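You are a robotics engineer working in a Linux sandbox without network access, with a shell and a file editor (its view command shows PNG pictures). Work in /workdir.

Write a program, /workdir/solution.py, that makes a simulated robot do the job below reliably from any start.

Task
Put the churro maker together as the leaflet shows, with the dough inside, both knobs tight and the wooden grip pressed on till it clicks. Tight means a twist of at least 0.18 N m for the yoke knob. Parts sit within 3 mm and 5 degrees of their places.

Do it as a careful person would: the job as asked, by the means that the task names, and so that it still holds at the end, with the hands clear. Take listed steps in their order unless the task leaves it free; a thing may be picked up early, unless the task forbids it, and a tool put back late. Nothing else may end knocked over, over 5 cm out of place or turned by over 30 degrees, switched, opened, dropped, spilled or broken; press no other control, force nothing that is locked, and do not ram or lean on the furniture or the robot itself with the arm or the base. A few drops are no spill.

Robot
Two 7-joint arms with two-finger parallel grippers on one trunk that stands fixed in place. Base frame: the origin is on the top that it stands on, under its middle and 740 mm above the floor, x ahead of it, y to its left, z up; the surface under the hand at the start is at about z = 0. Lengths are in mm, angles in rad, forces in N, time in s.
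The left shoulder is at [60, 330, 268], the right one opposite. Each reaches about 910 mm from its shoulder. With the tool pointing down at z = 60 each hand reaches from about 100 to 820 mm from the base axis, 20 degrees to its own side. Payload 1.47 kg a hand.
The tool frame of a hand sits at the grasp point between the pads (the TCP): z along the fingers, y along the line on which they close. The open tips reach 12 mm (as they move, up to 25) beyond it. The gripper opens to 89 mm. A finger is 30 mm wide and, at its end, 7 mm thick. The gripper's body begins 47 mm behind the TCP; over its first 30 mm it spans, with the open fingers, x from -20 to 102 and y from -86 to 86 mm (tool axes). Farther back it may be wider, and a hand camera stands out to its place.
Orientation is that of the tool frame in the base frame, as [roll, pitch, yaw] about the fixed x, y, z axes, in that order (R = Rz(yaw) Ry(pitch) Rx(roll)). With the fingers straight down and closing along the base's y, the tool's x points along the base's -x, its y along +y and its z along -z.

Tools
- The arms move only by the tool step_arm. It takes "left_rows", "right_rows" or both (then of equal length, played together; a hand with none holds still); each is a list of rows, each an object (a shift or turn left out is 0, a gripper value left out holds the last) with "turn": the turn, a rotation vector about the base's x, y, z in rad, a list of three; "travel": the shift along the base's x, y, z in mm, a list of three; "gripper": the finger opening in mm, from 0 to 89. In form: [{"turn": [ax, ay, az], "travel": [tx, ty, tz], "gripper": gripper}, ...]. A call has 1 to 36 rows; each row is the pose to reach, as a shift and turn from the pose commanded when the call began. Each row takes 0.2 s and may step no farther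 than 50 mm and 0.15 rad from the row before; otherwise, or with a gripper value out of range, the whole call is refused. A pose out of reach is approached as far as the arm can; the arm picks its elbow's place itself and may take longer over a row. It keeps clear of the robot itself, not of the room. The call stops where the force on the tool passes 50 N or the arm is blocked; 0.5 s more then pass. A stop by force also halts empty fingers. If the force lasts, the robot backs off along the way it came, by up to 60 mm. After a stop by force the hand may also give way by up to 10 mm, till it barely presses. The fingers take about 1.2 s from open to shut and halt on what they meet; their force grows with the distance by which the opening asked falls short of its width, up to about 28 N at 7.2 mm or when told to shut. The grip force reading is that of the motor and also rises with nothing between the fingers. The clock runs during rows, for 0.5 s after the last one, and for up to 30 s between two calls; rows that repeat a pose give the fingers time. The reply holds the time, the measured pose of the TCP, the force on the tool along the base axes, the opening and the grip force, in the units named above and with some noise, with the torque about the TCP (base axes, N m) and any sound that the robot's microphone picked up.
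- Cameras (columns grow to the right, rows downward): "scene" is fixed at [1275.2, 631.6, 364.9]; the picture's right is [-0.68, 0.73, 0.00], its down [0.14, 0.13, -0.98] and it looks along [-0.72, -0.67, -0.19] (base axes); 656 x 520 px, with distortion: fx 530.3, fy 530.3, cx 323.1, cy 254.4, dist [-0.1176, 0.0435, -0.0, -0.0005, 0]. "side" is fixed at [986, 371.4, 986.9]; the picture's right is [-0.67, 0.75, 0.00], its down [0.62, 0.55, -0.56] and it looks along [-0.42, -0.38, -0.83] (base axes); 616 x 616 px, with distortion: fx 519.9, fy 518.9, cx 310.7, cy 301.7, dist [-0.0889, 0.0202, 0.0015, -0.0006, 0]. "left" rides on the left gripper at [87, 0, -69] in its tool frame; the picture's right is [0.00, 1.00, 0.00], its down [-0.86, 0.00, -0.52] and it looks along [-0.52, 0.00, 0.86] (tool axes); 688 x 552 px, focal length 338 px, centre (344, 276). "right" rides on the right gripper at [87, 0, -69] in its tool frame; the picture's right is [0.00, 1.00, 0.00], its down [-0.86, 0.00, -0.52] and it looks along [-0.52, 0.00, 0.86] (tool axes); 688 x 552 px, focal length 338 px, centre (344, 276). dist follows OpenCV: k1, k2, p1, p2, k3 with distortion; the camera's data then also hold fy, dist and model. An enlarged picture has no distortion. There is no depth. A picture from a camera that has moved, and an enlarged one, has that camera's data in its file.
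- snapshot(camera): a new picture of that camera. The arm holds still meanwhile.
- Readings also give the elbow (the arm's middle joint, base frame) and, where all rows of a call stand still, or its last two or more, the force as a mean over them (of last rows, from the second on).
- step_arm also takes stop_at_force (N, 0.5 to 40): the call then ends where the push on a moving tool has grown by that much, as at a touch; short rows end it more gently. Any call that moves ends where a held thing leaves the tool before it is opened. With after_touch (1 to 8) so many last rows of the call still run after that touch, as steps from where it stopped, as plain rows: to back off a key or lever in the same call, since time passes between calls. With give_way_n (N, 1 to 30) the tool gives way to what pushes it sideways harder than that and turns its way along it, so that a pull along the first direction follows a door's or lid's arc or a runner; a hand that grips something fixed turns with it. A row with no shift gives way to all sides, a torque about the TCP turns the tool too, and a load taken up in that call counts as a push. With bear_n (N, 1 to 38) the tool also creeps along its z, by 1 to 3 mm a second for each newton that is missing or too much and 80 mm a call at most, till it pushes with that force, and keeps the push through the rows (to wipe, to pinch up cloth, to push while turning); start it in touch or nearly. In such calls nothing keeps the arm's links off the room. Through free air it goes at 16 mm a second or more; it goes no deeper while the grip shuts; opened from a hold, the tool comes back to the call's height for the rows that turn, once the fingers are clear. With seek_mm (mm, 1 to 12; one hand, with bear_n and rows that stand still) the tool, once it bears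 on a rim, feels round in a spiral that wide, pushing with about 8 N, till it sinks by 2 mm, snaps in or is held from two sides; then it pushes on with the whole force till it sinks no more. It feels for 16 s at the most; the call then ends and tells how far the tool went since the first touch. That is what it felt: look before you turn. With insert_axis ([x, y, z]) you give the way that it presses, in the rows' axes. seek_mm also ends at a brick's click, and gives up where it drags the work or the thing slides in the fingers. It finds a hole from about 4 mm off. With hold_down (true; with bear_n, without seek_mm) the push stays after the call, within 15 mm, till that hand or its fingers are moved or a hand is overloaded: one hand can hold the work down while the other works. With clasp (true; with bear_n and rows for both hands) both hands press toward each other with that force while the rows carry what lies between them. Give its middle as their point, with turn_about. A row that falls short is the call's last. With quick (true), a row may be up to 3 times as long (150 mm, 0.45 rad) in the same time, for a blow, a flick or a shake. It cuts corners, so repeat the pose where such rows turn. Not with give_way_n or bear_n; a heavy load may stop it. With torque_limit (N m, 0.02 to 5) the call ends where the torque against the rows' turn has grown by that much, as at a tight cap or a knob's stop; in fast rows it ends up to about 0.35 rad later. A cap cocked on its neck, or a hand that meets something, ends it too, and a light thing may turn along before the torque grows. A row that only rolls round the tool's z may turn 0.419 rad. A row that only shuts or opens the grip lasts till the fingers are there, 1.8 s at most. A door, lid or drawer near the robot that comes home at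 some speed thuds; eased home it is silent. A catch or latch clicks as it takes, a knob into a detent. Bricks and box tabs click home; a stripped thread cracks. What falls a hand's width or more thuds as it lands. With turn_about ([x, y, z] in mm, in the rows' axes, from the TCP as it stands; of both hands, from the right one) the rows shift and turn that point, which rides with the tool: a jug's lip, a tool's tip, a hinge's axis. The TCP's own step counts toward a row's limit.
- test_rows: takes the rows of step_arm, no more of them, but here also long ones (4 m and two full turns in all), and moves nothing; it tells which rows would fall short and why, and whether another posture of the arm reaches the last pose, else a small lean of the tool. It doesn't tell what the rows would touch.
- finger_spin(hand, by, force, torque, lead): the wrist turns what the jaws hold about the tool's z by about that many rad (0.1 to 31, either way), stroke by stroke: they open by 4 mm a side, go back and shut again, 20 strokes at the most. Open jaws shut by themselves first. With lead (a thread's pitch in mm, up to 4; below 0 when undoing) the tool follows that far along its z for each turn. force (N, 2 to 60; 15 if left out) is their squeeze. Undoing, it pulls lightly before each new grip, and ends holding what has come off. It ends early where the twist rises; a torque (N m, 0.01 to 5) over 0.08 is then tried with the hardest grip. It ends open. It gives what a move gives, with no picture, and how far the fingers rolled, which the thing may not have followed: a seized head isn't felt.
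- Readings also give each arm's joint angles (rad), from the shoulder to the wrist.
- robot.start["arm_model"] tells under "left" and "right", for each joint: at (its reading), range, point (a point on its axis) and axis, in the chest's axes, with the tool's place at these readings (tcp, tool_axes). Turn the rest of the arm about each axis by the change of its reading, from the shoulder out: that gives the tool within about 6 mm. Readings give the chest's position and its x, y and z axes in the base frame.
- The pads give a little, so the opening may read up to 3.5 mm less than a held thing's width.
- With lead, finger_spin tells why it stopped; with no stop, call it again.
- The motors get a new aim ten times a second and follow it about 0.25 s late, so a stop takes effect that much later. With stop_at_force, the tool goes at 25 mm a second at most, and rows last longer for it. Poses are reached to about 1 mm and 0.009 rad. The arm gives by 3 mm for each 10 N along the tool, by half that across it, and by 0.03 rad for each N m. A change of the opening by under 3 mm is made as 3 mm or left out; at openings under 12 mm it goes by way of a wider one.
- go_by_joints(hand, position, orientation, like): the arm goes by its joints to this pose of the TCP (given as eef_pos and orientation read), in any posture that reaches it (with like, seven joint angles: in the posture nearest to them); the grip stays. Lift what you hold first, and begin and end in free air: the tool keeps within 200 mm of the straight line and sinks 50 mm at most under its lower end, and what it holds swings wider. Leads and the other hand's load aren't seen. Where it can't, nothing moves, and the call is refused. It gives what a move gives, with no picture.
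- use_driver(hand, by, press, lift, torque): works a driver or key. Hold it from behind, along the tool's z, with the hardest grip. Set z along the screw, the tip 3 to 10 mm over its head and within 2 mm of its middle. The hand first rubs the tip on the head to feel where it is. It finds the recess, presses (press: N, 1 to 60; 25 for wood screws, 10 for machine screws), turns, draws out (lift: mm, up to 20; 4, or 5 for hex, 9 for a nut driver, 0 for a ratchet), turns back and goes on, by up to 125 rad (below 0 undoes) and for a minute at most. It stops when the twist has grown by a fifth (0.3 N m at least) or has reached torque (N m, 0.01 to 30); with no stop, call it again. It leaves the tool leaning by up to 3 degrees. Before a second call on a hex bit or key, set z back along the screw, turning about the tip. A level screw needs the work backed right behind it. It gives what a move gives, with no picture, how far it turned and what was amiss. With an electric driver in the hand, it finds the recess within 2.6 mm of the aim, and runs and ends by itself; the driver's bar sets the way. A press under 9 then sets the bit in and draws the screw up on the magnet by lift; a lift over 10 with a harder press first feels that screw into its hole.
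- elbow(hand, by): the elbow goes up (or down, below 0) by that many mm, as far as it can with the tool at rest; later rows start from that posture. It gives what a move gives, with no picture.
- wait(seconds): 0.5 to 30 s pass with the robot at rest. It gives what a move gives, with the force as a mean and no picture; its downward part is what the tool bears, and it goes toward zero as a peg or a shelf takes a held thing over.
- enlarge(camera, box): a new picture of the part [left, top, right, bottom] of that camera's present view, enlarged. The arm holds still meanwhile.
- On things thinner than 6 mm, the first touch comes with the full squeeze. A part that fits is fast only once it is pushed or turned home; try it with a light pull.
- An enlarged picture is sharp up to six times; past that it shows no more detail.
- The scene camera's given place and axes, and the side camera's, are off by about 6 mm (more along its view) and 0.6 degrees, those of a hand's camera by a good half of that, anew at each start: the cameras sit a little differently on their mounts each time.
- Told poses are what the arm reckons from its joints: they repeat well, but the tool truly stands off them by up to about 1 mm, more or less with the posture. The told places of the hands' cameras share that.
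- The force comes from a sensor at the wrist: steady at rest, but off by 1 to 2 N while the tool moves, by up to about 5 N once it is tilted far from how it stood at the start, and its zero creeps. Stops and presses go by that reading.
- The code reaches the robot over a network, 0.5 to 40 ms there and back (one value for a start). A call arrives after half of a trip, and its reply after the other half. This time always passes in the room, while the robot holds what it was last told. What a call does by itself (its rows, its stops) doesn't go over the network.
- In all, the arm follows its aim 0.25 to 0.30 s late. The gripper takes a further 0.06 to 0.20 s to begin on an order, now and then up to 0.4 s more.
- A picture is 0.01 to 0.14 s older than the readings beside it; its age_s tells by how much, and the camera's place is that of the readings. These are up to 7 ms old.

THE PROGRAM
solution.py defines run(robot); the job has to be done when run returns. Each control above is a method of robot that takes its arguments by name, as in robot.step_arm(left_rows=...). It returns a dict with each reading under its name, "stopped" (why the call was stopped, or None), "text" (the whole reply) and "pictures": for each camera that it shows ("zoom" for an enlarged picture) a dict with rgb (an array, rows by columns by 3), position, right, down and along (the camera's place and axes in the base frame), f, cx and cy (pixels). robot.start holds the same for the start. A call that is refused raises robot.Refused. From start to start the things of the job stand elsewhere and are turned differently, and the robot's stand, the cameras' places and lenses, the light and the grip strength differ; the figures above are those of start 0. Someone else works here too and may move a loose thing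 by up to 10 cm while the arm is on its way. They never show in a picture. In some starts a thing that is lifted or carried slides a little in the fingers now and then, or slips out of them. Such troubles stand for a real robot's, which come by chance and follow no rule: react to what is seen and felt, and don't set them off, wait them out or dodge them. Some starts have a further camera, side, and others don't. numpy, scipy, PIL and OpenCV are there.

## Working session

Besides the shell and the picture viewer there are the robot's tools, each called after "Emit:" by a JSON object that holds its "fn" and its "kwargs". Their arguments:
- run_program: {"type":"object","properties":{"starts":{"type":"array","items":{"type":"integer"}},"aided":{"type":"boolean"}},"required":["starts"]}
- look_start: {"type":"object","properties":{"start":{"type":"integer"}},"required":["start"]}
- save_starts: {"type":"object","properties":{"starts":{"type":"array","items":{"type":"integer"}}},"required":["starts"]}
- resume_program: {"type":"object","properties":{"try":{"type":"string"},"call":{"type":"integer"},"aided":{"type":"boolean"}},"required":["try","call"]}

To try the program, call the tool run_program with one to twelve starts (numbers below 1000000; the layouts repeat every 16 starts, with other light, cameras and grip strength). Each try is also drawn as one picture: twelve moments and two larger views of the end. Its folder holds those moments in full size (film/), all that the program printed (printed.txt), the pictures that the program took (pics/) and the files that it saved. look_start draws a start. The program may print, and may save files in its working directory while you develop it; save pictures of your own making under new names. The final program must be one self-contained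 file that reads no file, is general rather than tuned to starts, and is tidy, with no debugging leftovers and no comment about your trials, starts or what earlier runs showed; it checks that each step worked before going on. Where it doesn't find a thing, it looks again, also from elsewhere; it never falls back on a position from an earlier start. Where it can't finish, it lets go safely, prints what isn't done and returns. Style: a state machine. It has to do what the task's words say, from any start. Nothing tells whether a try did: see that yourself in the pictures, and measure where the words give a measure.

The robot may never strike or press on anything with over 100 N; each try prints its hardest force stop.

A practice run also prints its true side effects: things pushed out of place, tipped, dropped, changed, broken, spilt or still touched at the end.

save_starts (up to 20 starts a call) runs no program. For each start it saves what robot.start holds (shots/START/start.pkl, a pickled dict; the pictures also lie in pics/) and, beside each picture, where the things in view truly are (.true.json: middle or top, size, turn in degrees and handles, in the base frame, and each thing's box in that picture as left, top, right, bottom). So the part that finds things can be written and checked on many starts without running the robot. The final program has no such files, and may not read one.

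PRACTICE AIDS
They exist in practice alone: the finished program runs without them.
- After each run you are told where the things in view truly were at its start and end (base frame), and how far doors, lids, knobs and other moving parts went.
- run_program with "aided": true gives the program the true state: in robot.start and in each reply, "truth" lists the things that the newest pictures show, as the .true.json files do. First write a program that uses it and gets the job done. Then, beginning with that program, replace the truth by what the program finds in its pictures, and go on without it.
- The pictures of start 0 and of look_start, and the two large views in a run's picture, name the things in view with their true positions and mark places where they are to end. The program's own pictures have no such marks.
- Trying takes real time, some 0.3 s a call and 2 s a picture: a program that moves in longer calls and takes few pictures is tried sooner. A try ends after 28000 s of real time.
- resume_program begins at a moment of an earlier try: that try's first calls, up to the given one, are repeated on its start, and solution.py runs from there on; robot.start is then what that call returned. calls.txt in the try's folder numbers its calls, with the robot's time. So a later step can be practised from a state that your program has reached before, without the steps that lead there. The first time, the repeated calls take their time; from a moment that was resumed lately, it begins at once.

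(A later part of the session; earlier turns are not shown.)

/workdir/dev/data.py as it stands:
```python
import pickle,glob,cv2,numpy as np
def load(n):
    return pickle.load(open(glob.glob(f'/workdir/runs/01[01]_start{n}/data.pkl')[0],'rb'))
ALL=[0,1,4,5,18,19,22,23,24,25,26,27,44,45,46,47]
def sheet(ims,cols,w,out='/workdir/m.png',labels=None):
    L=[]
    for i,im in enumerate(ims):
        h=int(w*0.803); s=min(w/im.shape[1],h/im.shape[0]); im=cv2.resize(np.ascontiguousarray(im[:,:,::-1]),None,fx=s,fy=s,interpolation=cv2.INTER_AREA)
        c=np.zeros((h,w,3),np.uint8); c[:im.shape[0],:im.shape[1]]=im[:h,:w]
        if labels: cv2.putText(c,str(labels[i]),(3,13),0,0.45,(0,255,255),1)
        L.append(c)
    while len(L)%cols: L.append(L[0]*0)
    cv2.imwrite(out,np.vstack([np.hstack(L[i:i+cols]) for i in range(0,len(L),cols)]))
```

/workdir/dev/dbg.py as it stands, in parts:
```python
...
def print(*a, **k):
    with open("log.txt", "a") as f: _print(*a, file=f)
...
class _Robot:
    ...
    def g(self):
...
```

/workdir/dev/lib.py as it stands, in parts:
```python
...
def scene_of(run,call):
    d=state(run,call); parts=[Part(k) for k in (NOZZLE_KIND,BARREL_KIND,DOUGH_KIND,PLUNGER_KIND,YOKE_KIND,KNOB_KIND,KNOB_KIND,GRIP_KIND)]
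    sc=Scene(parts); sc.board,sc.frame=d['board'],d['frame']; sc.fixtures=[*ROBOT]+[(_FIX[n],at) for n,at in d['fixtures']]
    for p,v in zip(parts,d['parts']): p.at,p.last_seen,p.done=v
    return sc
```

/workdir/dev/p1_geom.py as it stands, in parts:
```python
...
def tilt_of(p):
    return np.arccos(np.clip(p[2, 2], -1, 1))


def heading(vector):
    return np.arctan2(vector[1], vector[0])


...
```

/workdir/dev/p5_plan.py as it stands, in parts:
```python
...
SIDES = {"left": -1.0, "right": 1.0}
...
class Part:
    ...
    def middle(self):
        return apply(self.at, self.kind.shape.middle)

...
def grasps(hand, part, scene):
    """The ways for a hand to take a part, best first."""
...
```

```bash
cd /workdir/dev; cat p1_geom.py p4_find.py
```

```text
"""Puts the churro maker together: nozzle, barrel, dough, plunger, yoke, two knobs, grip.

Lengths are in mm, angles in rad, forces in N. Poses are 4x4 matrices in the robot's base frame.
A part's own frame has its origin in the middle of its foot and z along its axis.
"""
import heapq
from contextlib import contextmanager
from dataclasses import dataclass, field, replace
from enum import Enum, auto
from functools import cached_property, lru_cache
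from itertools import islice, product

import cv2
import numpy as np
from scipy.spatial.transform import Rotation

UP = np.array([0.0, 0.0, 1.0])


# ---------------------------------------------------------------- geometry

def unit(v):
    return v / np.maximum(np.linalg.norm(v, axis=-1, keepdims=True), 1e-9)


def wrap(angle):
    return (angle + np.pi) % (2 * np.pi) - np.pi


def turn(vector):
    return cv2.Rodrigues(np.asarray(vector, float))[0]


def turn_between(a, b):
    """The rotation vector that takes the axes b to the axes a."""
    return Rotation.from_matrix(a[:3, :3] @ b[:3, :3].T).as_rotvec()


def pose(place=(0, 0, 0), axes=np.eye(3)):
    result = np.eye(4)
    result[:3, :3], result[:3, 3] = axes, place
    return result


def inverse(p):
    return pose(-p[:3, :3].T @ p[:3, 3], p[:3, :3].T)


def shifted(p, by):
    return pose(p[:3, 3] + by, p[:3, :3])


def apply(p, points):
    return np.asarray(points, float) @ p[:3, :3].T + p[:3, 3]


def lean_to(direction):
    """The level rotation vector that takes UP to the direction."""
    axis = np.cross(UP, direction)
    size = np.linalg.norm(axis)
    return (axis / size if size > 1e-9 else np.array([1.0, 0, 0])) * np.arctan2(size, direction[2])


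def tilt_of(p):
    return np.arccos(np.clip(p[2, 2], -1, 1))


def heading(vector):
    return np.arctan2(vector[1], vector[0])


def tool_axes(yaw, lean=(0, 0, 0)):
    """Fingers down with the camera's side toward yaw, then leant by a level rotation vector."""
    return turn(lean) @ turn(UP * yaw) @ np.diag([1.0, -1.0, -1.0])


def yaw_and_lean(tool):
    lean = lean_to(-tool[:3, 2])
    return heading(turn(-lean) @ tool[:3, 0]), lean


def circle(radius, height, count, x=0.0):
    angle = np.arange(count) * 2 * np.pi / count
    return np.column_stack([x + radius * np.cos(angle), radius * np.sin(angle), np.full(count, float(height))])


def between(a, b, step):
    """Points strictly between a and b, about a step apart."""
    count = max(1, int(np.linalg.norm(b - a) / step))
    return a + (b - a) * ((np.arange(count) + 0.5) / count)[:, None]


# ---------------------------------------------------------------- finding things

TILE = 50.0
# A tile is a square to search, with the height above the ground at which the thing may lie there.
TABLE = np.array(list(product(np.arange(50, 1001, TILE), np.arange(-375, 376, TILE), [0.0])))
PERCHES = np.array(list(product((-75, -25, 25, 75), (-25, 25), np.arange(30.0, 151, 30))))     # about the frame
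ANY_TILT = tuple(range(0, 181, 15))
FOUND, SEEN_ON_SEAT, SURE = 0.42, 0.5, 0.6      # the agreement that it takes
EXPECTED = 0.6      # the trust in the edges of a part that was just seen there; shade may change its colour


def tiles_near(point, radius):
    return TABLE[np.linalg.norm((TABLE - point)[:, :2], axis=1) < radius]


def rests(shape, tilts):
    """The axes that a shape may have as it lies about."""
    if not shape.is_round:
        return [turn(UP * angle) for angle in np.arange(24) * np.pi / 24]
    return [turn(UP * angle) @ turn([0, np.radians(tilt), 0])
            for tilt in tilts for angle in (np.arange(12) * np.pi / 6 if tilt % 180 else [0.0])]


def colour_spots(view, shape, at):
    """For each colour of the shape, points on it that the view should show. Steel mirrors any colour."""
    spots = []
    for block in shape.blocks:
        if block.colour in COLOURS or len(shape.blocks) == 1:
            local = block.middle + 0.75 * (block.skin[::len(block.skin) // 40 + 1] - block.middle)
            points = apply(at, local)
            if len(shape.blocks) > 1:
                points = points[~covered(view, points, view.project(points), shape, at, block)]
            spots.append((block.colour, points))
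    return spots


def agreement(shape, at, views, others=(), trust=0.15):
    """How well the views bear out a shape at that pose, from 0 to 1; edges in wrong colours count with the trust."""
    total = weight = 0.0
    for view in views:
        hiders = [view.fingers, *others]
        points, normals = outline(view, shape, at, shape.radius / 16, hiders)
        if len(points) < 30:
            continue
        scale = np.median(view.scale(points))
        slack = max(1.0, 0.5 * scale)
        offsets, clear = find_edges(view, view.project(points), normals, 2 * slack)
        likeness = [np.zeros(0)]
        for colour, spots in colour_spots(view, shape, at):
            spots = spots[in_sight(view, spots, hiders)]
            if len(spots):
                likeness.append(sample(view.match(colour), view.project(spots)))
        likeness = np.concatenate(likeness)
        colours = min(1.0, trust + 1.2 * likeness.mean()) if len(likeness) > 4 else 1.0
        total += len(points) * scale * colours * np.mean(clear * np.exp(-0.5 * (offsets / slack) ** 2))
        weight += len(points) * scale
    return total / weight if weight else 0.0


def slide(view, shape, at, ground, span=TILE / 2, unexplained=None):
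    """Tries a shape at level shifts of up to span, each raised onto the ground; gives the best score and pose."""
    rise = UP * ground(apply(at, shape.middle))
    at = shifted(at, rise)
    points, normals = outline(view, shape, at, shape.radius / 9, [view.fingers])
    if len(points) < 25:
        return 0.0, at
    marks = np.linspace(-span, span, int(span * np.clip(view.scale(at[:3, 3]), 0.8, 2)) + 1)
    shifts = np.stack(np.meshgrid(marks, marks, [0.0]), -1).reshape(-1, 3) - rise
    shifts[:, 2] += ground(apply(at, shape.middle) + shifts)
    moves = shifts @ view.camera[:3, :3]

    def cells(spots):
        local = apply(inverse(view.camera), spots)[:, None] + moves
        pixels = view.centre + 0.5 + view.focal * local[..., :2] / np.maximum(local[..., 2:], 5.0)
        return tuple(np.clip(pixels[..., k], 0, view.size[k] - 1).astype(int) for k in (1, 0))

    facing = np.round(np.arctan2(normals[:, 1], normals[:, 0]) * 8 / np.pi).astype(int) % 8
    scores = view.edge_maps[(facing[:, None], *cells(points))].mean(0)
    likeness = []
    for colour, spots in colour_spots(view, shape, at):
        where = cells(spots[::2])
        likeness.append(view.match(colour)[where] * (1 if unexplained is None else unexplained[where]))
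    if sum(map(len, likeness)):
        scores *= np.minimum(1.0, 0.15 + 1.2 * np.vstack(likeness).mean(0))
    best = np.argmax(scores)
    return scores[best], shifted(at, shifts[best])


def swivel(view, shape, at):
    """The pose that agrees best with the view, of those turned a little about the vertical from this one."""
    middle = apply(at, shape.middle)
    return max((slide(view, shape, nudged(at, np.append(np.zeros(5), angle), middle), flat, 12.0)
                for angle in np.linspace(-0.28, 0.28, 9)), key=lambda guess: guess[0])[1]


def plumb(views, shape, at):
    """The pose that agrees best with all views, of those along the first one's line of sight through this one."""
    sight = unit(apply(at, shape.middle) - views[0].camera[:3, 3])
    return max((shifted(at, depth * sight) for depth in np.arange(-45, 46, 3)),
               key=lambda guess: sum(slide(view, shape, guess, flat, 3.0)[0] for view in views))


def lying_at(shape, axes, place):
    """The pose with these axes that has its middle over the place and its lowest point at the place's height."""
    return pose([*(place - axes @ shape.middle)[:2], place[2] - (shape.corners @ axes[2]).min()], axes)


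def silhouettes(view, things):
    """The pixels that the things take up; of a red block, which a part may lie on, only those that show red."""
    masks = np.zeros((2, *view.rgb.shape[:2]), np.uint8)
    for shape, at in things:
        for block in shape.blocks:
            polygon = silhouette(view, block, at)
            if polygon is not None:
                cv2.fillConvexPoly(masks[int(block.colour == "red")], polygon.astype(np.int32), 1)
    return cv2.dilate(masks[0] | masks[1] & (view.match("red") > 0.3), np.ones((5, 5))) > 0


def tiles_in(view, shape, colour, tiles, unexplained):
    """The tiles that the view shows well, with some unexplained pixels of the colour near them."""
    middles = tiles + UP * (10 + shape.middle[2] / 2)
    pixels, scale = view.project(middles), view.scale(middles)
    blobs = cv2.erode(np.uint8(unexplained & (view.match(colour) > 0.5)), np.ones((5, 5)))
    gap = sample(cv2.distanceTransform(1 - blobs, cv2.DIST_L2, 3), pixels) / scale
    return tiles[view.shows(pixels, 0) & (scale > 0.5) & (scale < 4) & (gap < 0.7 * TILE + shape.height / 5)]


def overlap(shape, at, others):
    """Whether a shape at that pose would stand inside one of the others."""
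    for other, other_at in others:
        if other.distance(apply(inverse(other_at) @ at, shape.middle)) < shape.radius:
            points = apply(inverse(other_at) @ at, shape.skin)
            in_mouth = (points[:, 2] > other.height - 30) & (other.mouth is not None)
            if np.any((other.distance(points) < -5) & ~in_mouth):
                return True
    return False


def credit(shape, at, views, others):
    """The agreement of a pose that a search came upon, cut if it is barely in sight or cannot be."""
    if overlap(shape, at, others):
        return 0.0
    points = apply(at, shape.skin[::len(shape.skin) // 60 + 1])
    exposed = max(in_sight(view, points, [view.fingers, *others]).mean() for view in views)
    return agreement(shape, at, views, others) * min(1.0, exposed / 0.65) ** 2


def fit_askew(shape, at, views, others):
    """Fits a shape that may lean on something; gives its credit, a little cut, and its pose."""
    for _ in range(2):
        at, _ = fit(shape, at, views, ASKEW, (5, 4, 3, 2, 1.5, 1), others)
    return 0.85 * credit(shape, at, views, others), at


def search(shape, colour, tilts, views, ground, others, tiles=TABLE):
    """Looks for a shape over the tiles; gives the likeliest places as (agreement, pose), best first."""
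    guesses, perched = [], tiles[:, 2].max() > BOARD.height
    for view in views[:1] if perched else views:
        if view.is_wide:
            known = [other for other in others if not perched or other[0] is shape]
            unexplained = ~silhouettes(view, [view.fingers, *known])
            guesses += [(*slide(view, shape, lying_at(shape, axes, tile), ground, TILE / 2, unexplained), view)
                        for tile in tiles_in(view, shape, colour, tiles, unexplained) for axes in rests(shape, tilts)]
    tried, found = [], []
    for score, at, view in sorted(guesses, key=lambda guess: -guess[0]):
        if score < 0.3 or len(tried) >= 16:
            break
        rivals = [old for old in tried if abs(tilt_of(old) - tilt_of(at)) < 0.05
                  and np.linalg.norm(apply(old, shape.middle) - apply(at, shape.middle)) < 10]
        if len(rivals) >= 2 or any(np.linalg.norm(turn_between(old, at)) < 0.05 for old in rivals):
            continue
        if not overlap(shape, at, others):
            tried.append(at)
            standing = at[2, 2] > 0.999
            if not (standing and shape.is_round):
                at = swivel(view, shape, at)
            if perched:
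                found.append(fit_askew(shape, plumb(views, shape, at), views, others))
            else:
                at, _ = fit(shape, at, views, LEVEL, (4, 3, 2, 1.5, 1), others)
                found.append((credit(shape, at, views, others) * (1.0 if standing else 0.92), at))
    found.sort(key=lambda item: -item[0])
    found += [fit_askew(shape, at, views, others) for score, at in found[:4] if score > 0.2 and found[0][0] < 0.75]
    return sorted(found, key=lambda item: -item[0])


def search_seat(shape, seat, lead, views, others):
    """Looks for a shape in its seat or caught up to lead above it; gives the best agreement and its pose."""
    guesses = [(aside, SEATED, 0.0) for aside in (np.zeros(3), *circle(2.5, 0, 6))]
    found = []
    for shift, freedom, doubt in guesses + [(rise * UP, CAUGHT, 0.1) for rise in np.arange(0, lead + 1, 5)]:
        at, _ = fit(shape, shifted(seat, shift), views, freedom, (2.5, 1.8, 1.2, 0.8), others)
        found.append((agreement(shape, at, views, others) - doubt - 0.003 * np.sum((at - seat)[:2, 3] ** 2), at))
    return max(found, key=lambda item: item[0])


def find_frame(views):
    """The frame's pose, looked for where the views show the most red; None if it is not there."""
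    redness = np.zeros(len(TABLE))
    for view in views:
        pixels = view.project(TABLE + 40 * UP)
        redness += sample(cv2.blur(view.match("red"), (61, 61)), pixels) * view.shows(pixels)
    found = search(FRAME, "red", (0,), views, lambda points: flat(points) + BOARD.height, ROBOT,
                   TABLE[np.argsort(-redness)[:6]])
    if not found or found[0][0] < FOUND:
        return None
    at = found[0][1]
    return pose([*at[:2, 3], BOARD.height], turn(UP * heading(at[:, 0])))


def find_board(views, frame):
    """The pose of the board that the frame stands on."""
    guesses = [slide(view, BOARD, shifted(frame, -BOARD.height * UP), flat, 80.0) for view in views]
    return fit(BOARD, max(guesses, key=lambda guess: guess[0])[1], views, LEVEL, (8, 5, 3, 2), [(FRAME, frame)])[0]


def find_leaflet(views):
    """The leaflet's pose, from the edge of its white sheet that stands on the table; None if no view shows it."""
    sheets, guesses = [], []
    for view in views:
        shown = ~silhouettes(view, [view.fingers, *ROBOT])
        shown[view.last_row:] = False
        white = cv2.morphologyEx(np.uint8((view.match("white") > 0.5) & shown), cv2.MORPH_OPEN, np.ones((3, 3)))
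        white = cv2.morphologyEx(white, cv2.MORPH_CLOSE, np.ones((7, 7)))
        sheet = np.zeros_like(white)
        for contour in cv2.findContours(white, cv2.RETR_EXTERNAL, cv2.CHAIN_APPROX_SIMPLE)[0]:
            if cv2.contourArea(contour) > 4000:
                hull = cv2.approxPolyDP(cv2.convexHull(contour), 2, True)
                cv2.fillConvexPoly(sheet, hull, 1)
                corners = view.on_level(hull[:, 0], 0.0)
                for a, b in zip(corners, np.roll(corners, -1, 0)):
                    along = (b - a) * np.sign(np.cross(b - a, corners.mean(0) - a)[2])
                    axes = turn(UP * heading(along)) @ turn([-LEAFLET_LEAN, 0, 0])
                    guesses += [pose(a + 210 * unit(b - a), axes), pose(b + 210 * unit(a - b), axes)]
        sheets.append((view, shown, sheet > 0))

    def likeness(at):
        pairs = [(silhouettes(view, [(LEAFLET, at)]) & shown, sheet & shown) for view, shown, sheet in sheets]
        return sum(np.sum(a & b) for a, b in pairs) / sum(np.sum(a | b) for a, b in pairs)

    best = max(guesses, key=likeness, default=None)
    return best if best is not None and likeness(best) > 0.5 else None


def calibrate(views, at):
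    """Finds the frame and the camera's offset from views of it with the hand turned different ways."""
    lens = views[0].lens
    lens.offset = np.eye(4)
    spots = [slide(view, FRAME, at, flat, 16.0)[1][:2, 3] for view in views]
    ways = np.vstack([np.hstack([np.eye(2), view.tool[:2, :2]]) for view in views])
    x, y, *error = np.linalg.lstsq(ways, np.concatenate(spots), rcond=None)[0]
    lens.offset = pose(-views[0].told[:3, :3].T @ views[0].tool[:3, :2] @ error)
    return fit(FRAME, pose([x, y, at[2, 3]], at[:3, :3]), views, LEVEL, (3, 3, 2.5, 2, 1.5, 1, 1, 0.8), lens=lens)


def flat(points):
    return np.zeros(np.shape(points)[:-1])
```

```bash
cd /workdir/dev; cat lib.py resume.py t_chain.py dbg.py inj.py short.py log.sh build.sh; ls ../runs | tail -30
```

```text
import os,glob
for f in sorted(glob.glob('/workdir/dev/p[1-9]_*.py')):
    exec(compile(open(f).read(),f,'exec'))
from data import load,ALL,sheet
def draw(view,items,others=(),im=None):
    im=view.rgb.copy() if im is None else im
    for shape,at in items:
        P,N=outline(view,shape,at,shape.radius/25,[view.fingers,*others])
        for u in view.project(P): cv2.circle(im,(int(u[0]*16),int(u[1]*16)),18,(0,255,0),-1,cv2.LINE_AA,4)
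    return im
def views_of(d,lenses):
    return [(s['tag'],s['hand'],View(s['pic'],lenses[s['hand']],s['tool'],s['width'] or 89),s) for s in d['shots']]
def calibrated(n):
    d=load(n); L={'left':Lens(),'right':Lens()}; V=views_of(d,L); Fs={}
    F=np.array([t['centre'] for t in d['truth'] if 'frame' in t['name']][0])
    for h in L:
        vs=[v for t,hh,v,s in V if hh==h and t.startswith('cal')]; vs[1].learn_wood(); Fs[h],q=calibrate(vs,pose([F[0],F[1],12]))
    return d,V,Fs
import pickle
KINDS={k.name:k for k in (NOZZLE_KIND, BARREL_KIND, DOUGH_KIND, PLUNGER_KIND, YOKE_KIND, KNOB_KIND, GRIP_KIND)}
def shot(f):
    d=pickle.load(open(f,'rb')); L=Lens(); L.offset,L.wood=d['offset'],d['wood']; A=d['told'][:3,:3]
    d['view']=View(dict(rgb=cv2.imdecode(d['png'],1),f=d['f'],cx=d['centre'][0]+.5,cy=d['centre'][1]+.5,right=A[:,0],down=A[:,1],along=A[:,2]),L,d['tool'],d['opening']); d['file']=f
    return d
def shots(runs,state=None,part=None):
    for r in runs:
        for f in sorted(glob.glob('/workdir/runs/%s*/shot_*.pkl'%r)):
            d=pickle.load(open(f,'rb'))
            if (state is None or d['state'] in state) and (part is None or d['part'] in part): yield shot(f)
def state(run,call):
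    f=[f for f in sorted(glob.glob('/workdir/runs/%s*/state_*.pkl'%run)) if int(f[-8:-4])<=call][-1]
    return pickle.load(open(f,'rb'))
_FIX = dict(FRAME=FRAME, LEAFLET=LEAFLET, RING=RING, SUPPORTS=SUPPORTS)
def scene_of(run,call):
    d=state(run,call); parts=[Part(k) for k in (NOZZLE_KIND,BARREL_KIND,DOUGH_KIND,PLUNGER_KIND,YOKE_KIND,KNOB_KIND,KNOB_KIND,GRIP_KIND)]
    sc=Scene(parts); sc.board,sc.frame=d['board'],d['frame']; sc.fixtures=[*ROBOT]+[(_FIX[n],at) for n,at in d['fixtures']]
    for p,v in zip(parts,d['parts']): p.at,p.last_seen,p.done=v
    return sc
# resume.py RUN:CALL ... [extra.py]: builds solution.py so that it goes on from any of these moments
import sys,glob,base64,subprocess
out={}
for a in [a for a in sys.argv[1:] if ':' in a]:
    run,call=a.split(':'); call=int(call); d=glob.glob('/workdir/runs/'+run+'*')[0]
    t=[float(l.split()[1]) for l in open(d+'/calls.txt') if l.split()[0]==str(call)][0]
    out[t]=(call,base64.b64encode(open(d+'/state_%04d.pkl'%call,'rb').read()))
open('res.py','w').write('_RESUME = %r\n'%out)
subprocess.run(['./build.sh','res.py',*[a for a in sys.argv[1:] if ':' not in a]])
from lib import *
import time,sys
np.set_printoptions(precision=2,suppress=True,linewidth=200)
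rnd=np.random.default_rng(int(sys.argv[2]) if len(sys.argv)>2 else 0)
sc=scene_of('032_start102',20)
sc=scene_of('032_start102',229)
for p in sc.parts[5:]: p.at=None
for name in sys.argv[1].split(','):
    k=KINDS[name]
    for tilt in k.tilts:
        line=''
        for place in ((330,110),(54,-85),(470,-250),(650,90),(820,-20),(330,-130),(500,40),(200,230)):
            A=turn(UP*rnd.uniform(0,6.28))@turn([0,np.radians(tilt),0]); pl=np.array([*place,0.]); pl[2]=sc.ground(pl)
            p=Part(k,at=lying_at(k.shape,A,pl)); out=[]
            for step in range(4):
                G=[(g.cost,h,g) for h in SIDES for g in islice(grasps(h,p,sc),1)]
                if not G: out.append('NONE'); break
                c,h,g=min(G,key=lambda x:x[0]); out.append('%s%.0f'%(h[0],c))
                if g.hold.rest is None: break
                t=next(stagings(h,p,g.hold.at,g.hold.rest,p.middle,sc),None)
                if t is None: out.append('NOSTAGE'); break
                p.at=t@g.hold.at; p.at=settled(k,p.at,p.middle*[1,1,0]+12*UP) if g.hold.rest else p.at
            line+=' | '+' '.join(out)
        print(name,tilt,line,flush=True)


# ---- dev logging (not part of the final program)
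import time as _time
_print = print
def print(*a, **k):
    with open("log.txt", "a") as f: _print(*a, file=f)
np.set_printoptions(precision=2, suppress=True, linewidth=200)
_T = {"truth": [], "t": 0.0, "job": None}
_NAMES = {"nozzle": "star nozzle", "barrel": "dough barrel", "dough": "roll of dough", "plunger": "plunger", "yoke": "yoke bar", "knob": "yoke knob", "grip": "plunger grip"}
_SHAPES = {id(k.shape): k.name for k in (NOZZLE_KIND, BARREL_KIND, DOUGH_KIND, PLUNGER_KIND, YOKE_KIND, KNOB_KIND, GRIP_KIND)}
_SHAPES[id(FRAME)] = "frame"
def _fmt(p):
    return "%s tilt %.1f yaw %.0f" % (p[:3, 3].round(1), np.degrees(min(tilt_of(p), np.pi - tilt_of(p))), np.degrees(heading(p[:, 0])))
def _truth(name, near):
    T = [t for t in _T["truth"] if t["name"] == _NAMES.get(name)]
    if not T: return ""
    t = min(T, key=lambda t: np.linalg.norm(np.array(t["centre"]) - near))
    return " | true err %s tilt %s" % ((near - t["centre"]).round(1), t["tilt"])
_DROPS = {"chance": 0.0, "had": [], "only": None, "share": None}
def _inject(f, k):
    job = _T["job"]; arm = job.arm; rows = k.get(arm.hand + "_rows", [])
    if _DROPS["chance"] and arm.load and _T["state"] in ("carry", "set_down") and len(rows) > 8 and "stop_at_force" not in k and _DROPS["had"].count(id(arm.load)) < 3:
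        _DROPS["had"].append(id(arm.load)); rnd = _DROPS["rnd"]
        if rnd.random() < _DROPS["chance"] and (not _DROPS["only"] or arm.load.kind.name in _DROPS["only"]):
            i = int(len(rows) * (_DROPS["share"] or rnd.uniform(0.1, 0.7))); rows = rows[:i + 2]
            rows[i:] = [dict(r, gripper=min(89, arm.load.kind.width + 25)) for r in rows[i:]]
            r = dict(f(**{arm.hand + "_rows": rows})); r["stopped"] = "INJECTED drop"; print("    INJECTED drop at", r[arm.hand + "_eef_pos"])
            return r
    return f(**k)
class _Robot:
    def __init__(s, r): s._r = r; s.start = r.start; s.Refused = r.Refused; s.n = 0
    def __getattr__(s, name):
        f = getattr(s._r, name)
        def call(**k):
            r = _inject(f, k) if name == "step_arm" else f(**k); s.n += 1
            if r.get("truth"): _T["truth"] = r["truth"]
            _T["t"] = r.get("time", _T["t"])
            notes = [l[:110] for l in r["text"].split("\n") if l.startswith(("heard", "stopped", "fingers rolled"))]
            if name == "test_rows" and "short" in r["text"]: print("    test:", r["text"][:160])
            if notes or "stop_at_force" in k or "bear_n" in k or _T.get("loud"):
                h = _T["job"].arm.hand
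                if h + "_eef_pos" in r: print("    #%d %s p %s F %s T %s w %s sq %s %s" % (s.n, name, r[h + "_eef_pos"], r[h + "_ft_force"], r[h + "_torque"], r[h + "_width"], r[h + "_finger_force"], notes))
            return r
        return call
_FIX = dict(FRAME=FRAME, LEAFLET=LEAFLET, RING=RING, SUPPORTS=SUPPORTS)
def _dump(job, name):
    sc = job.scene; ix = lambda p: None if p is None else job.parts.index(p)
    _pickle.dump(dict(state=name, hand=job.arm.hand, part=ix(job.part), seat=job.part.seat, board=sc.board, frame=sc.frame, rest=job.taken and job.taken.hold.rest,
        fixtures=[(n, at) for s, at in sc.fixtures for n in _FIX if _FIX[n] is s], parts=[(p.at, p.last_seen, p.done) for p in job.parts],
        arms={h: (a.lens.offset, a.lens.wood, a.frame, ix(a.load), a.hold) for h, a in job.cell.arms.items()}), open("state_%04d.pkl" % job.robot.n, "wb"))
def _restore(job, d):
    sc = job.scene; px = lambda i: None if i is None else job.parts[i]
    job.cell.arm = job.cell.arms[d["hand"]]; job.part = px(d["part"] or 0); job.part.seat = d["seat"]; sc.is_surveyed = True; sc.board, sc.frame = d["board"], d["frame"]
    job.taken = Grasp(0, None, Hold(0, None, d["rest"]), 0, 0)
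    sc.fixtures = [*ROBOT] + [(_FIX[n], at) for n, at in d["fixtures"]]
    for p, v in zip(job.parts, d["parts"]): p.at, p.last_seen, p.done = v; p.fast = p.done
    for h, v in d["arms"].items():
        a = job.cell.arms[h]; a.lens.offset, a.lens.wood, a.frame, i, a.hold = v; a.load = px(i)
    job.survey = lambda: State[d["state"].upper()]
_RESUME = None; _SHORT = False
def _wrap_state(name):
    f = getattr(Job, name)
    def g(self):
        print("[%6.1f #%d cpu %.0f] %s %s %s %s" % (_T["t"], self.robot.n, _time.process_time(), name.upper(), self.part.kind.name if self.part else "", self.arm.hand, np.round(self.arm.reply[self.arm.hand + "_joint angles"], 1) if name in ("locate", "recover") else ""), flush=True)
        if name == _T.get("until", (0, 0))[0] and self.part.kind.name != _T["until"][1]: return State.END
        _T["state"] = name; _T["loud"] = name in ("centre",) or (name == "grasp" and self.part.kind is DOUGH_KIND)
        _dump(self, name)
        r = f(self)
        if name == "survey":
            print("    frame", _fmt(self.scene.frame), [(p.kind.name, None if p.at is None else p.middle.round().tolist()) for p in self.parts])
        if name == "locate": print("    at", _fmt(self.part.at), _truth(self.part.kind.name, self.part.middle))
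        if name == "grasp": print("    cost %.0f hold %s w %.1f sq %.1f F %s" % (self.taken.cost, _fmt(self.arm.hold), self.arm.opening, self.arm.squeeze, self.arm.force))
        return r
    setattr(Job, name, g)
for _s in State:
    if _s is not State.END: _wrap_state(_s.name.lower())
_agreement, _search = agreement, search
def search(shape, *a, **k):
    _T["quiet"] = True
    r = _search(shape, *a, **k)
    _T["quiet"] = False
    print("    search", _SHAPES.get(id(shape)), [(round(float(s), 2), apply(at, shape.middle).round().tolist(), round(np.degrees(tilt_of(at)))) for s, at in r[:3]])
    return r
_N = [0]
_search_seat = search_seat
def search_seat(shape, seat, lead, views, others):
    _T["seat"] = True; s, at = _search_seat(shape, seat, lead, views, others); _T["seat"] = False
    if len(views) == 1: agreement(shape, at, views, others)
    return s, at
import pickle as _pickle
def _save(v, file, **more):
    job = _T["job"]
    _pickle.dump(dict(png=cv2.imencode(".png", v.rgb)[1], f=v.focal, centre=v.centre, told=v.told, tool=v.tool, opening=v.opening, offset=v.lens.offset, wood=v.lens.wood,
        state=_T["state"], part=job.part and job.part.kind.name, hold=job.arm.hold, seat=job.part.seat, frame=job.arm.frame, board=job.scene.board, hand=job.arm.hand, truth=_T["truth"], call=job.robot.n,
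        parts=[(p.kind.name, p.at, p.done) for p in job.parts], **more), open(file + ".pkl", "wb"))
_view = Arm.view
def _kept(self, picture):
    v = _view(self, picture); _save(v, "shot_%04d" % _T["job"].robot.n); return v
Arm.view = _kept
def agreement(shape, at, views, others=(), trust=0.15):
    s = _agreement(shape, at, views, others, trust)
    if not _T.get("quiet") and not _T.get("seat") and len(views) == 1 and not views[0].is_wide:
        v = views[0]; im = v.rgb.copy(); _N[0] += 1
        for u in v.project(outline(v, shape, at, shape.radius / 20, [v.fingers, *others])[0]): cv2.circle(im, (int(u[0] * 16), int(u[1] * 16)), 18, (0, 255, 0), -1, cv2.LINE_AA, 4)
        name = _SHAPES.get(id(shape), "dough"); cv2.imwrite("fit_%03d_%s.jpg" % (_N[0], name), im[:, :, ::-1])
        print("    fit_%03d %s %.2f %s | in tool %s%s" % (_N[0], name, s, _fmt(at), _fmt(inverse(v.tool) @ at), _truth(name, apply(at, shape.middle))))
    return s
def run(robot):
    job = _T["job"] = Job(_Robot(robot))
    _DROPS["rnd"] = np.random.default_rng(int(sum(int(p["rgb"].sum()) for p in robot.start["pictures"].values()) + abs(robot.start["left_eef_pos"][0]) * 10))
    if _RESUME:
        import base64
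        res = _RESUME[min(_RESUME, key=lambda t: abs(t - robot.start["time"]))]
        d = _pickle.loads(base64.b64decode(res[1])); _T["until"] = ("locate", job.parts[d["part"] or 0].kind.name) if _SHORT else (0, 0)
        _restore(job, _pickle.loads(base64.b64decode(res[1]))); job.robot.n = res[0]
    job.run()
    _print("done:", [p.kind.name for p in job.parts if p.done])
_DROPS["chance"] = 0.35
_SHORT = True
#!/bin/bash
# log.sh RUN: states and troubles only
cat /workdir/runs/$1*/log.txt | grep -v "^    \(fit_\|#\|at \|cost\|search\)" | grep -v "NEXT_PART\|RELEASE\|VERIFY \|LIFT \|CARRY \|INSERT \|GRASP " | sed 's/ cpu [0-9]*//' | cut -c1-${2:-150}
#!/bin/bash
cd /workdir/dev; cat p[1-9]_*.py > ../solution.py; [ "$1" = clean ] || cat dbg.py "$@" >> ../solution.py; python -m py_compile ../solution.py && wc -l ../solution.py
030_start82
030_start86
030_start91
030_start93
031_start82
031_start86
031_start91
031_start93
032_start100
032_start102
032_start104
032_start107
032_start109
032_start110
032_start111
032_start99
033_start111
034_start111
035_start102
036_start107
037_start104
038_start109
039_start112
039_start113
039_start114
039_start117
039_start119
039_start120
039_start122
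039_start124
```

```bash
cd /workdir/dev; for r in 039_start120 039_start124 039_start114 039_start112; do echo == $r; ./log.sh $r 170 | awk '!s[substr($0,1,40)]++' | tail -32 | head -22; done
```

```text
== 039_start120
[ 748.8 #301] SET_DOWN dough left 
[ 762.1 #309] LOCATE dough left [ 0.3  0.4 -0.3  2.2  1.1  1.3 -2.6]
[ 804.0 #334] CENTRE dough left 
[ 820.4 #344] LOCATE plunger left [ 0.7  0.3  0.1  1.7 -0.   1.1  0.1]
[ 872.4 #370] LOCATE yoke right [ 0.6  0.  -0.   1.9  0.   1.2 -0.3]
    INJECTED drop at [384.9, 0.8, 227.7]
[ 893.9 #387] RECOVER yoke right [ 0.7 -0.   0.1  2.1  0.   1.1  0.8]
[ 902.7 #391] LOCATE yoke right [-0.  -0.9 -0.5  2.3 -0.4  1.6  0.5]
GRASP: there is no way to take the yoke
[ 971.9 #417] RECOVER yoke right [ 0.7  0.1  0.1  2.2 -0.   0.9 -1.7]
[ 987.0 #422] LOCATE yoke right [-0.3 -0.8 -0.3  2.3 -0.2  1.5  0.3]
[ 999.1 #432] RECOVER yoke left [ 0.8 -0.  -0.   2.3 -0.   0.9 -2.4]
[1014.0 #437] LOCATE yoke left [-0.4 -0.8 -0.3  2.4 -0.2  1.5  0.2]
[1023.7 #445] RECOVER yoke left [ 0.5 -0.1  0.3  2.3  0.   0.9  1.4]
[1034.4 #449] LOCATE yoke left [-0.1 -0.8 -0.4  2.3 -0.3  1.6  0.4]
[1046.5 #459] RECOVER yoke right [ 0.5  0.1  0.4  2.2 -0.   0.9 -1.7]
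[1060.4 #464] LOCATE yoke right [-0.6 -0.7 -0.2  2.4 -0.1  1.5  0.1]
[1069.7 #472] RECOVER yoke right [ 0.2  0.1  0.7  2.2 -0.   0.9 -1.7]
[1083.2 #477] LOCATE yoke right [-0.9 -0.7  0.   2.4  0.   1.5 -0. ]
[1095.7 #487] RECOVER yoke left [ 0.8 -0.   0.   2.3  0.   0.9  1.4]
[1107.0 #491] LOCATE yoke left [ 0.2 -1.  -0.6  2.3 -0.5  1.7  0.6]
[1116.8 #499] RECOVER yoke left [ 1.2 -0.1 -0.4  2.3 -0.   0.9  1.4]
== 039_start124
[ 225.2 #97] LOCATE barrel right [ 1.4  0.3 -0.9  2.1  0.3  0.9 -0.1]
[ 264.4 #121] LOCATE dough right [ 1.4  0.1 -0.8  2.   0.1  1.  -0.2]
[ 312.7 #148] LOCATE plunger left [ 0.8  0.3  0.   1.7 -0.   1.2 -0.3]
[ 353.1 #172] LOCATE yoke left [ 0.7  0.3  0.1  1.6 -0.   1.3 -0.3]
    INJECTED drop at [368.8, -17.1, 277.1]
CARRY: INJECTED drop
[ 373.2 #189] RECOVER yoke left [ 0.5 -0.   0.3  2.   0.   1.2  0.8]
[ 381.8 #193] LOCATE yoke left [-0.2 -0.8 -0.4  2.3 -0.3  1.6  0.4]
GRASP: there is no way to take the yoke
[ 404.9 #207] RECOVER yoke left [ 0.7 -0.1  0.2  2.3  0.   0.9  1.4]
[ 416.3 #211] LOCATE yoke left [ 0.  -0.9 -0.5  2.3 -0.4  1.6  0.5]
[ 428.8 #221] RECOVER yoke right [ 1.6 -0.1 -0.7  2.3 -0.1  0.9  1.1]
[ 440.0 #225] LOCATE yoke right [ 0.5 -1.2 -0.7  2.3 -0.7  1.9  0.8]
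[ 449.4 #233] RECOVER yoke right [ 2.5 -0.7 -1.4  2.2 -0.8  1.2 -1.2]
[ 463.1 #238] LOCATE yoke right [ 0.4 -1.1 -0.7  2.3 -0.6  1.8  0.7]
[ 474.8 #248] RECOVER yoke left [ 1.  -0.1 -0.1  2.3 -0.   0.9 -1.7]
[ 488.8 #253] LOCATE yoke left [-0.2 -0.8 -0.4  2.3 -0.3  1.6  0.3]
[ 498.0 #261] RECOVER yoke left [ 0.7 -0.1  0.1  2.3  0.   0.9 -2.1]
[ 513.5 #266] LOCATE yoke left [-0.5 -0.7 -0.3  2.4 -0.2  1.5  0.2]
[ 526.0 #276] RECOVER yoke right [ 1.8 -0.1 -1.   2.3 -0.1  0.9  1.1]
[ 537.6 #280] LOCATE yoke right [ 0.6 -1.2 -0.7  2.3 -0.7  1.9  0.9]
[ 547.4 #288] RECOVER yoke right [ 2.3 -0.3 -1.4  2.3 -0.4  1.   1.4]
== 039_start114
[ 679.2 #319] LOCATE yoke left [ 0.8  0.4 -0.1  1.4  0.   1.3 -0.2]
    INJECTED drop at [419.8, -14.8, 275.9]
[ 699.5 #336] RECOVER yoke left [ 0.6  0.1  0.1  1.8 -0.   1.2  0.8]
[ 708.2 #340] LOCATE yoke left [-0.1 -0.9 -0.5  2.3 -0.4  1.6  0.4]
INSERT: the yoke does not go in
[ 779.8 #378] RECOVER yoke left [ 0.9  0.4 -0.3  1.4  0.1  1.3  0.6]
[ 783.4 #380] SET_DOWN yoke left 
    INJECTED drop at [519.0, 13.0, 254.0]
[ 785.0 #383] RECOVER yoke left [ 0.9  0.3 -0.3  1.6  0.1  1.3  0.6]
[ 793.9 #387] LOCATE yoke left [ 0.1 -0.9 -0.6  2.3 -0.4  1.6  0.5]
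GRASP: there is no way to take the yoke
[ 817.9 #401] RECOVER yoke left [ 0.8  0.1 -0.2  2.2  0.   0.6  1.7]
[ 828.3 #405] LOCATE yoke left [ 0.2 -1.  -0.6  2.3 -0.5  1.7  0.6]
[ 839.7 #415] RECOVER yoke right [ 0.2 -0.1  0.4  2.1  0.1  0.9 -1.8]
[ 852.4 #420] LOCATE yoke right [-0.8 -0.7 -0.   2.4 -0.   1.5  0. ]
[ 861.0 #428] RECOVER yoke right [-0.1 -0.1  0.7  2.1  0.1  0.9 -1.8]
[ 873.6 #433] LOCATE yoke right [-1.1 -0.7  0.2  2.4  0.1  1.5 -0.1]
[ 885.0 #443] RECOVER yoke left [ 1.5  0.2 -0.9  2.2  0.2  0.6  1.6]
[ 895.4 #447] LOCATE yoke left [ 0.5 -1.2 -0.7  2.3 -0.6  1.9  0.8]
[ 904.1 #455] RECOVER yoke left [ 2.6 -0.3 -1.9  2.2 -0.4  0.7  2. ]
[ 914.6 #459] LOCATE yoke left [ 0.6 -1.3 -0.7  2.3 -0.7  1.9  0.9]
[ 926.1 #469] RECOVER yoke right [-0.6 -0.2  1.1  2.1  0.3  0.9 -2. ]
== 039_start112
    frame [510.  -54.4  12. ] tilt 0.0 yaw -0 [('nozzle', [643.0, -154.0, 34.0]), ('barrel', [864.0, -11.0, 54.0]), ('dough', [634.0, 112.0, 41.0]), ('plunger', [307.0, -
[  95.1 #25] LOCATE nozzle left [ 0.   0.6  1.   1.4 -0.5  1.4 -1.7]
    INJECTED drop at [512.7, -55.7, 247.5]
CARRY: INJECTED drop
[ 135.9 #46] RECOVER nozzle right [ 0.5  0.2  0.1  1.8 -0.   1.2  0. ]
[ 144.2 #50] LOCATE nozzle right [-0.3 -0.8 -0.4  2.3 -0.3  1.6  0.3]
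[ 231.1 #77] SET_DOWN nozzle right 
SET_DOWN: stopped in row 23 (right hand): the held thing left the tool; the commanded pose is now the measured one
[ 237.2 #80] RECOVER nozzle right [ 0.6  0.6 -0.1  1.4  0.6  1.3  1. ]
[ 247.8 #84] LOCATE nozzle right [-0.1 -0.8 -0.5  2.3 -0.3  1.6  0.4]
GRASP: there is no way to take the nozzle
[ 278.8 #104] RECOVER nozzle right [ 0.4  0.4 -0.2  1.7  0.1  1.1 -1.8]
[ 295.7 #108] LOCATE nozzle right [-0.4 -0.8 -0.3  2.4 -0.2  1.5  0.3]
[ 309.7 #118] RECOVER nozzle left [ 0.6  0.6  0.2  1.7 -0.2  0.4 -1.6]
[ 328.1 #123] LOCATE nozzle left [-0.6 -0.7 -0.2  2.4 -0.1  1.5  0.1]
[ 341.2 #133] RECOVER nozzle right [-0.   0.4  0.3  1.7 -0.1  1.1 -1.7]
[ 357.9 #137] LOCATE nozzle right [-0.7 -0.7 -0.1  2.4 -0.1  1.5  0.1]
[ 371.8 #147] RECOVER nozzle left [ 0.3  0.6  0.5  1.6 -0.6  0.5 -1.4]
[ 389.5 #152] LOCATE nozzle left [-1.1 -0.7  0.1  2.4  0.1  1.5 -0.1]
[ 401.8 #162] RECOVER nozzle right [-0.3  0.4  0.6  1.7 -0.3  1.1 -1.6]
[ 418.4 #166] LOCATE nozzle right [-1.1 -0.7  0.1  2.4  0.1  1.5 -0.1]
[ 432.0 #176] RECOVER nozzle left [ 0.1  0.8  0.8  1.6 -0.9  0.6 -1.2]
```

```bash
cd /workdir/dev; cat > x.py <<'E'
from lib import *
np.set_printoptions(precision=2,suppress=True,linewidth=200)
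for run,call,i in (('039_start120',387,4),('039_start124',189,4),('039_start114',383,4),('039_start112',80,0)):
    sc=scene_of(run,call); p=sc.parts[i]; print(run,p.at if p.at is None else (p.at[:3,3],np.degrees(tilt_of(p.at)),np.degrees(heading(p.at[:,0])),np.degrees(heading(p.at[:,2]))), sc.frame[:3,3])
    for h in SIDES: print(h,[round(g.cost) for g in islice(grasps(h,p,sc),5)])
E
python x.py
```

```text
039_start120 None [460.69 -55.25  12.  ]Traceback (most recent call last):
  File "/workdir/dev/x.py", line 5, in <module>
    for h in SIDES: print(h,[round(g.cost) for g in islice(grasps(h,p,sc),5)])
                                                    ~~~~~~^^^^^^^^^^^^^^^^^^
  File "/workdir/dev/p5_plan.py", line 225, in grasps
    level = pose(axes=turn(UP * heading(at[:3, 2])))
                                        ~~^^^^^^^
TypeError: 'NoneType' object is not subscriptable
```

```bash
cd /workdir/dev; cat > x.py <<'E'
from lib import *
np.set_printoptions(precision=2,suppress=True,linewidth=200)
for run,call,i in (('039_start120',417,4),('039_start124',207,4),('039_start114',401,4),('039_start112',104,0)):
    sc=scene_of(run,call); p=sc.parts[i]; print(run,p.at if p.at is None else (p.at[:3,3],np.degrees(tilt_of(p.at)),np.degrees(heading(p.at[:,0])),np.degrees(heading(p.at[:,2]))), sc.frame[:3,3])
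    for h in SIDES: print(h,[round(g.cost) for g in islice(grasps(h,p,sc),5)])
    print([(q.kind.name,q.middle.round()) for q in sc.parts if q.at is not None and not q.done])
E
python x.py; grep -n "#3[3-8][0-9]\|fit_0[5-9]" ../runs/039_start114/log.txt | sed -n '/#336/,/#383/p' | cut -c1-220 | head -50
```

```text
039_start120 (array([364.64,  22.4 ,  12.  ]), np.float64(0.0), np.float64(18.908368210742783), np.float64(-155.6965732500907)) [460.69 -55.25  12.  ]
left []
right []
[('yoke', array([365.,  22.,  18.])), ('knob', array([139., -87.,  23.])), ('knob', array([254., -35.,  23.])), ('grip', array([101., -12.,  29.]))]
039_start124 (array([337.1 ,   0.25,  12.  ]), np.float64(0.0), np.float64(58.14419642583678), np.float64(92.10701324853235)) [460.07 -54.71  12.  ]
left []
right []
[('yoke', array([337.,   0.,  18.])), ('knob', array([331.,   4.,  23.])), ('knob', array([ 74., -97.,  23.])), ('grip', array([258., -42.,  29.]))]
039_start114 (array([519.9 ,   0.76,  24.  ]), np.float64(0.0), np.float64(-0.30409253238828543), np.float64(18.58296731034708)) [510.26 -55.13  12.  ]
left []
right []
[('yoke', array([520.,   1.,  30.])), ('knob', array([253.,   2.,  23.])), ('knob', array([ 240., -131.,   23.])), ('grip', array([ 165., -145.,   29.]))]
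039_start112 (array([ 592.38, -213.91,   27.4 ]), np.float64(90.22778207141084), np.float64(95.02172963539131), np.float64(1.714627526704733)) [510.03 -54.35  12.  ]
left []
right []
[('nozzle', array([ 614., -213.,   27.])), ('barrel', array([864., -11.,  54.])), ('dough', array([634., 112.,  41.])), ('plunger', array([ 307., -160.,   57.])), ('yoke', array([310.,  50.,  30.])), ('knob', array([263., -11.,  23.])), ('knob', array([ 161., -135.,   23.])), ('grip', array([131.,   9.,  29.]))]
240:[ 699.5 #336 cpu 254] RECOVER yoke left [ 0.6  0.1  0.1  1.8 -0.   1.2  0.8]
241:[ 708.2 #340 cpu 254] NEXT_PART yoke left 
242:[ 708.2 #340 cpu 254] LOCATE yoke left [-0.1 -0.9 -0.5  2.3 -0.4  1.6  0.4]
246:[ 733.3 #354 cpu 267] GRASP yoke left 
247:    fit_055 yoke 0.79 [405.3  30.8  22.7] tilt 11.9 yaw -10 | in tool [-0.9  0.7 52.3] tilt 0.2 yaw 0 | true err [-0.9  0.8 -1.4] tilt 154
248:    #359 step_arm p [408.2, 35.5, 49.8] F [0.9, 0.1, 0.4] T [-0.03, 0.11, -0.04] w 45.6 sq 0.0 []
250:[ 744.4 #360 cpu 267] LIFT yoke left 
251:[ 745.8 #361 cpu 267] CARRY yoke left 
252:[ 749.4 #363 cpu 267] INSERT yoke left 
253:    fit_056 yoke 0.82 [509.8 -54.4 241. ] tilt 0.2 yaw -0 | in tool [ 0.2 -0.5 26. ] tilt 0.1 yaw 0 | true err [-1.2  0.7 -0. ] tilt 170
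254:    fit_057 yoke 0.81 [510.1 -54.4 241.1] tilt 0.2 yaw -0 | in tool [ 0.4 -0.5 25.9] tilt 0.2 yaw 0 | true err [-0.9  0.7  0.1] tilt 170
255:    fit_058 frame 0.76 [509.9 -54.7  12. ] tilt 0.0 yaw 180 | in tool [ -0.2  -1.  255. ] tilt 0.2 yaw 180
256:    #367 step_arm p [509.6, -54.9, 207.5] F [-0.3, 0.6, -1.0] T [0.02, 0.07, 0.05] w 31.7 sq 28.1 ['stopped in row 24 (left hand): the force on the tool changed by as much as was asked; the commanded pose now l']
257:    fit_059 yoke 0.80 [510.2 -54.8 240.2] tilt 0.3 yaw 0 | in tool [ 0.2 -0.6 26. ] tilt 0.1 yaw 0 | true err [-0.8  0.2 -0.8] tilt 170
258:    fit_060 yoke 0.80 [510.5 -54.8 240.3] tilt 0.2 yaw 0 | in tool [ 0.4 -0.6 25.9] tilt 0.2 yaw 0 | true err [-0.5  0.2 -0.7] tilt 170
259:    fit_061 frame 0.81 [510.2 -54.9  12. ] tilt 0.0 yaw 180 | in tool [ -1.4  -0.6 254.2] tilt 0.4 yaw -180
260:    #372 step_arm p [510.2, -55.1, 208.9] F [-0.3, 0.7, 0.1] T [0.08, 0.06, 0.03] w 31.7 sq 27.6 ['stopped in row 26 (left hand): the force on the tool changed by as much as was asked; the commanded pose now l']
261:    fit_062 yoke 0.82 [510.1 -55.1 239. ] tilt 0.1 yaw -0 | in tool [ 0.2 -0.7 26.1] tilt 0.1 yaw 0 | true err [-0.9  0.9 -1. ] tilt 170
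262:    fit_063 yoke 0.83 [510.5 -55.1 239.1] tilt 0.1 yaw -0 | in tool [ 0.5 -0.7 26. ] tilt 0.2 yaw 0 | true err [-0.5  0.9 -0.9] tilt 170
263:    fit_064 frame 0.80 [510.3 -54.7  12. ] tilt 0.0 yaw 180 | in tool [ -0.1  -1.4 253.1] tilt 0.1 yaw -180
264:    #377 step_arm p [510.9, -55.1, 209.2] F [-0.3, 0.3, 0.6] T [0.08, 0.08, -0.03] w 31.7 sq 28.1 ['stopped in row 25 (left hand): the force on the tool changed by as much as was asked; the commanded pose now l']
266:[ 779.8 #378 cpu 268] RECOVER yoke left [ 0.9  0.4 -0.3  1.4  0.1  1.3  0.6]
267:    #380 step_arm p [509.5, -55.2, 294.7] F [0.3, -0.2, -1.0] T [0.0, 0.03, 0.0] w 31.2 sq 27.4 []
268:[ 783.4 #380 cpu 268] SET_DOWN yoke left 
269:    fit_065 yoke 0.79 [509.7 -54.7 268.8] tilt 0.1 yaw 0 | in tool [ 0.2 -0.5 25.9] tilt 0.1 yaw 0 | true err [-1.3  1.3 -0.2] tilt 170
270:    fit_066 yoke 0.79 [510.  -54.7 268.9] tilt 0.2 yaw 0 | in tool [ 0.5 -0.5 25.8] tilt 0.3 yaw 0 | true err [-0.9  1.3 -0.1] tilt 170
272:    #383 step_arm p [519.0, 13.0, 254.0] F [0.1, -0.3, 0.3] T [0.03, 0.0, 0.0] w 55.2 sq 0.1 ['heard: thud']
```

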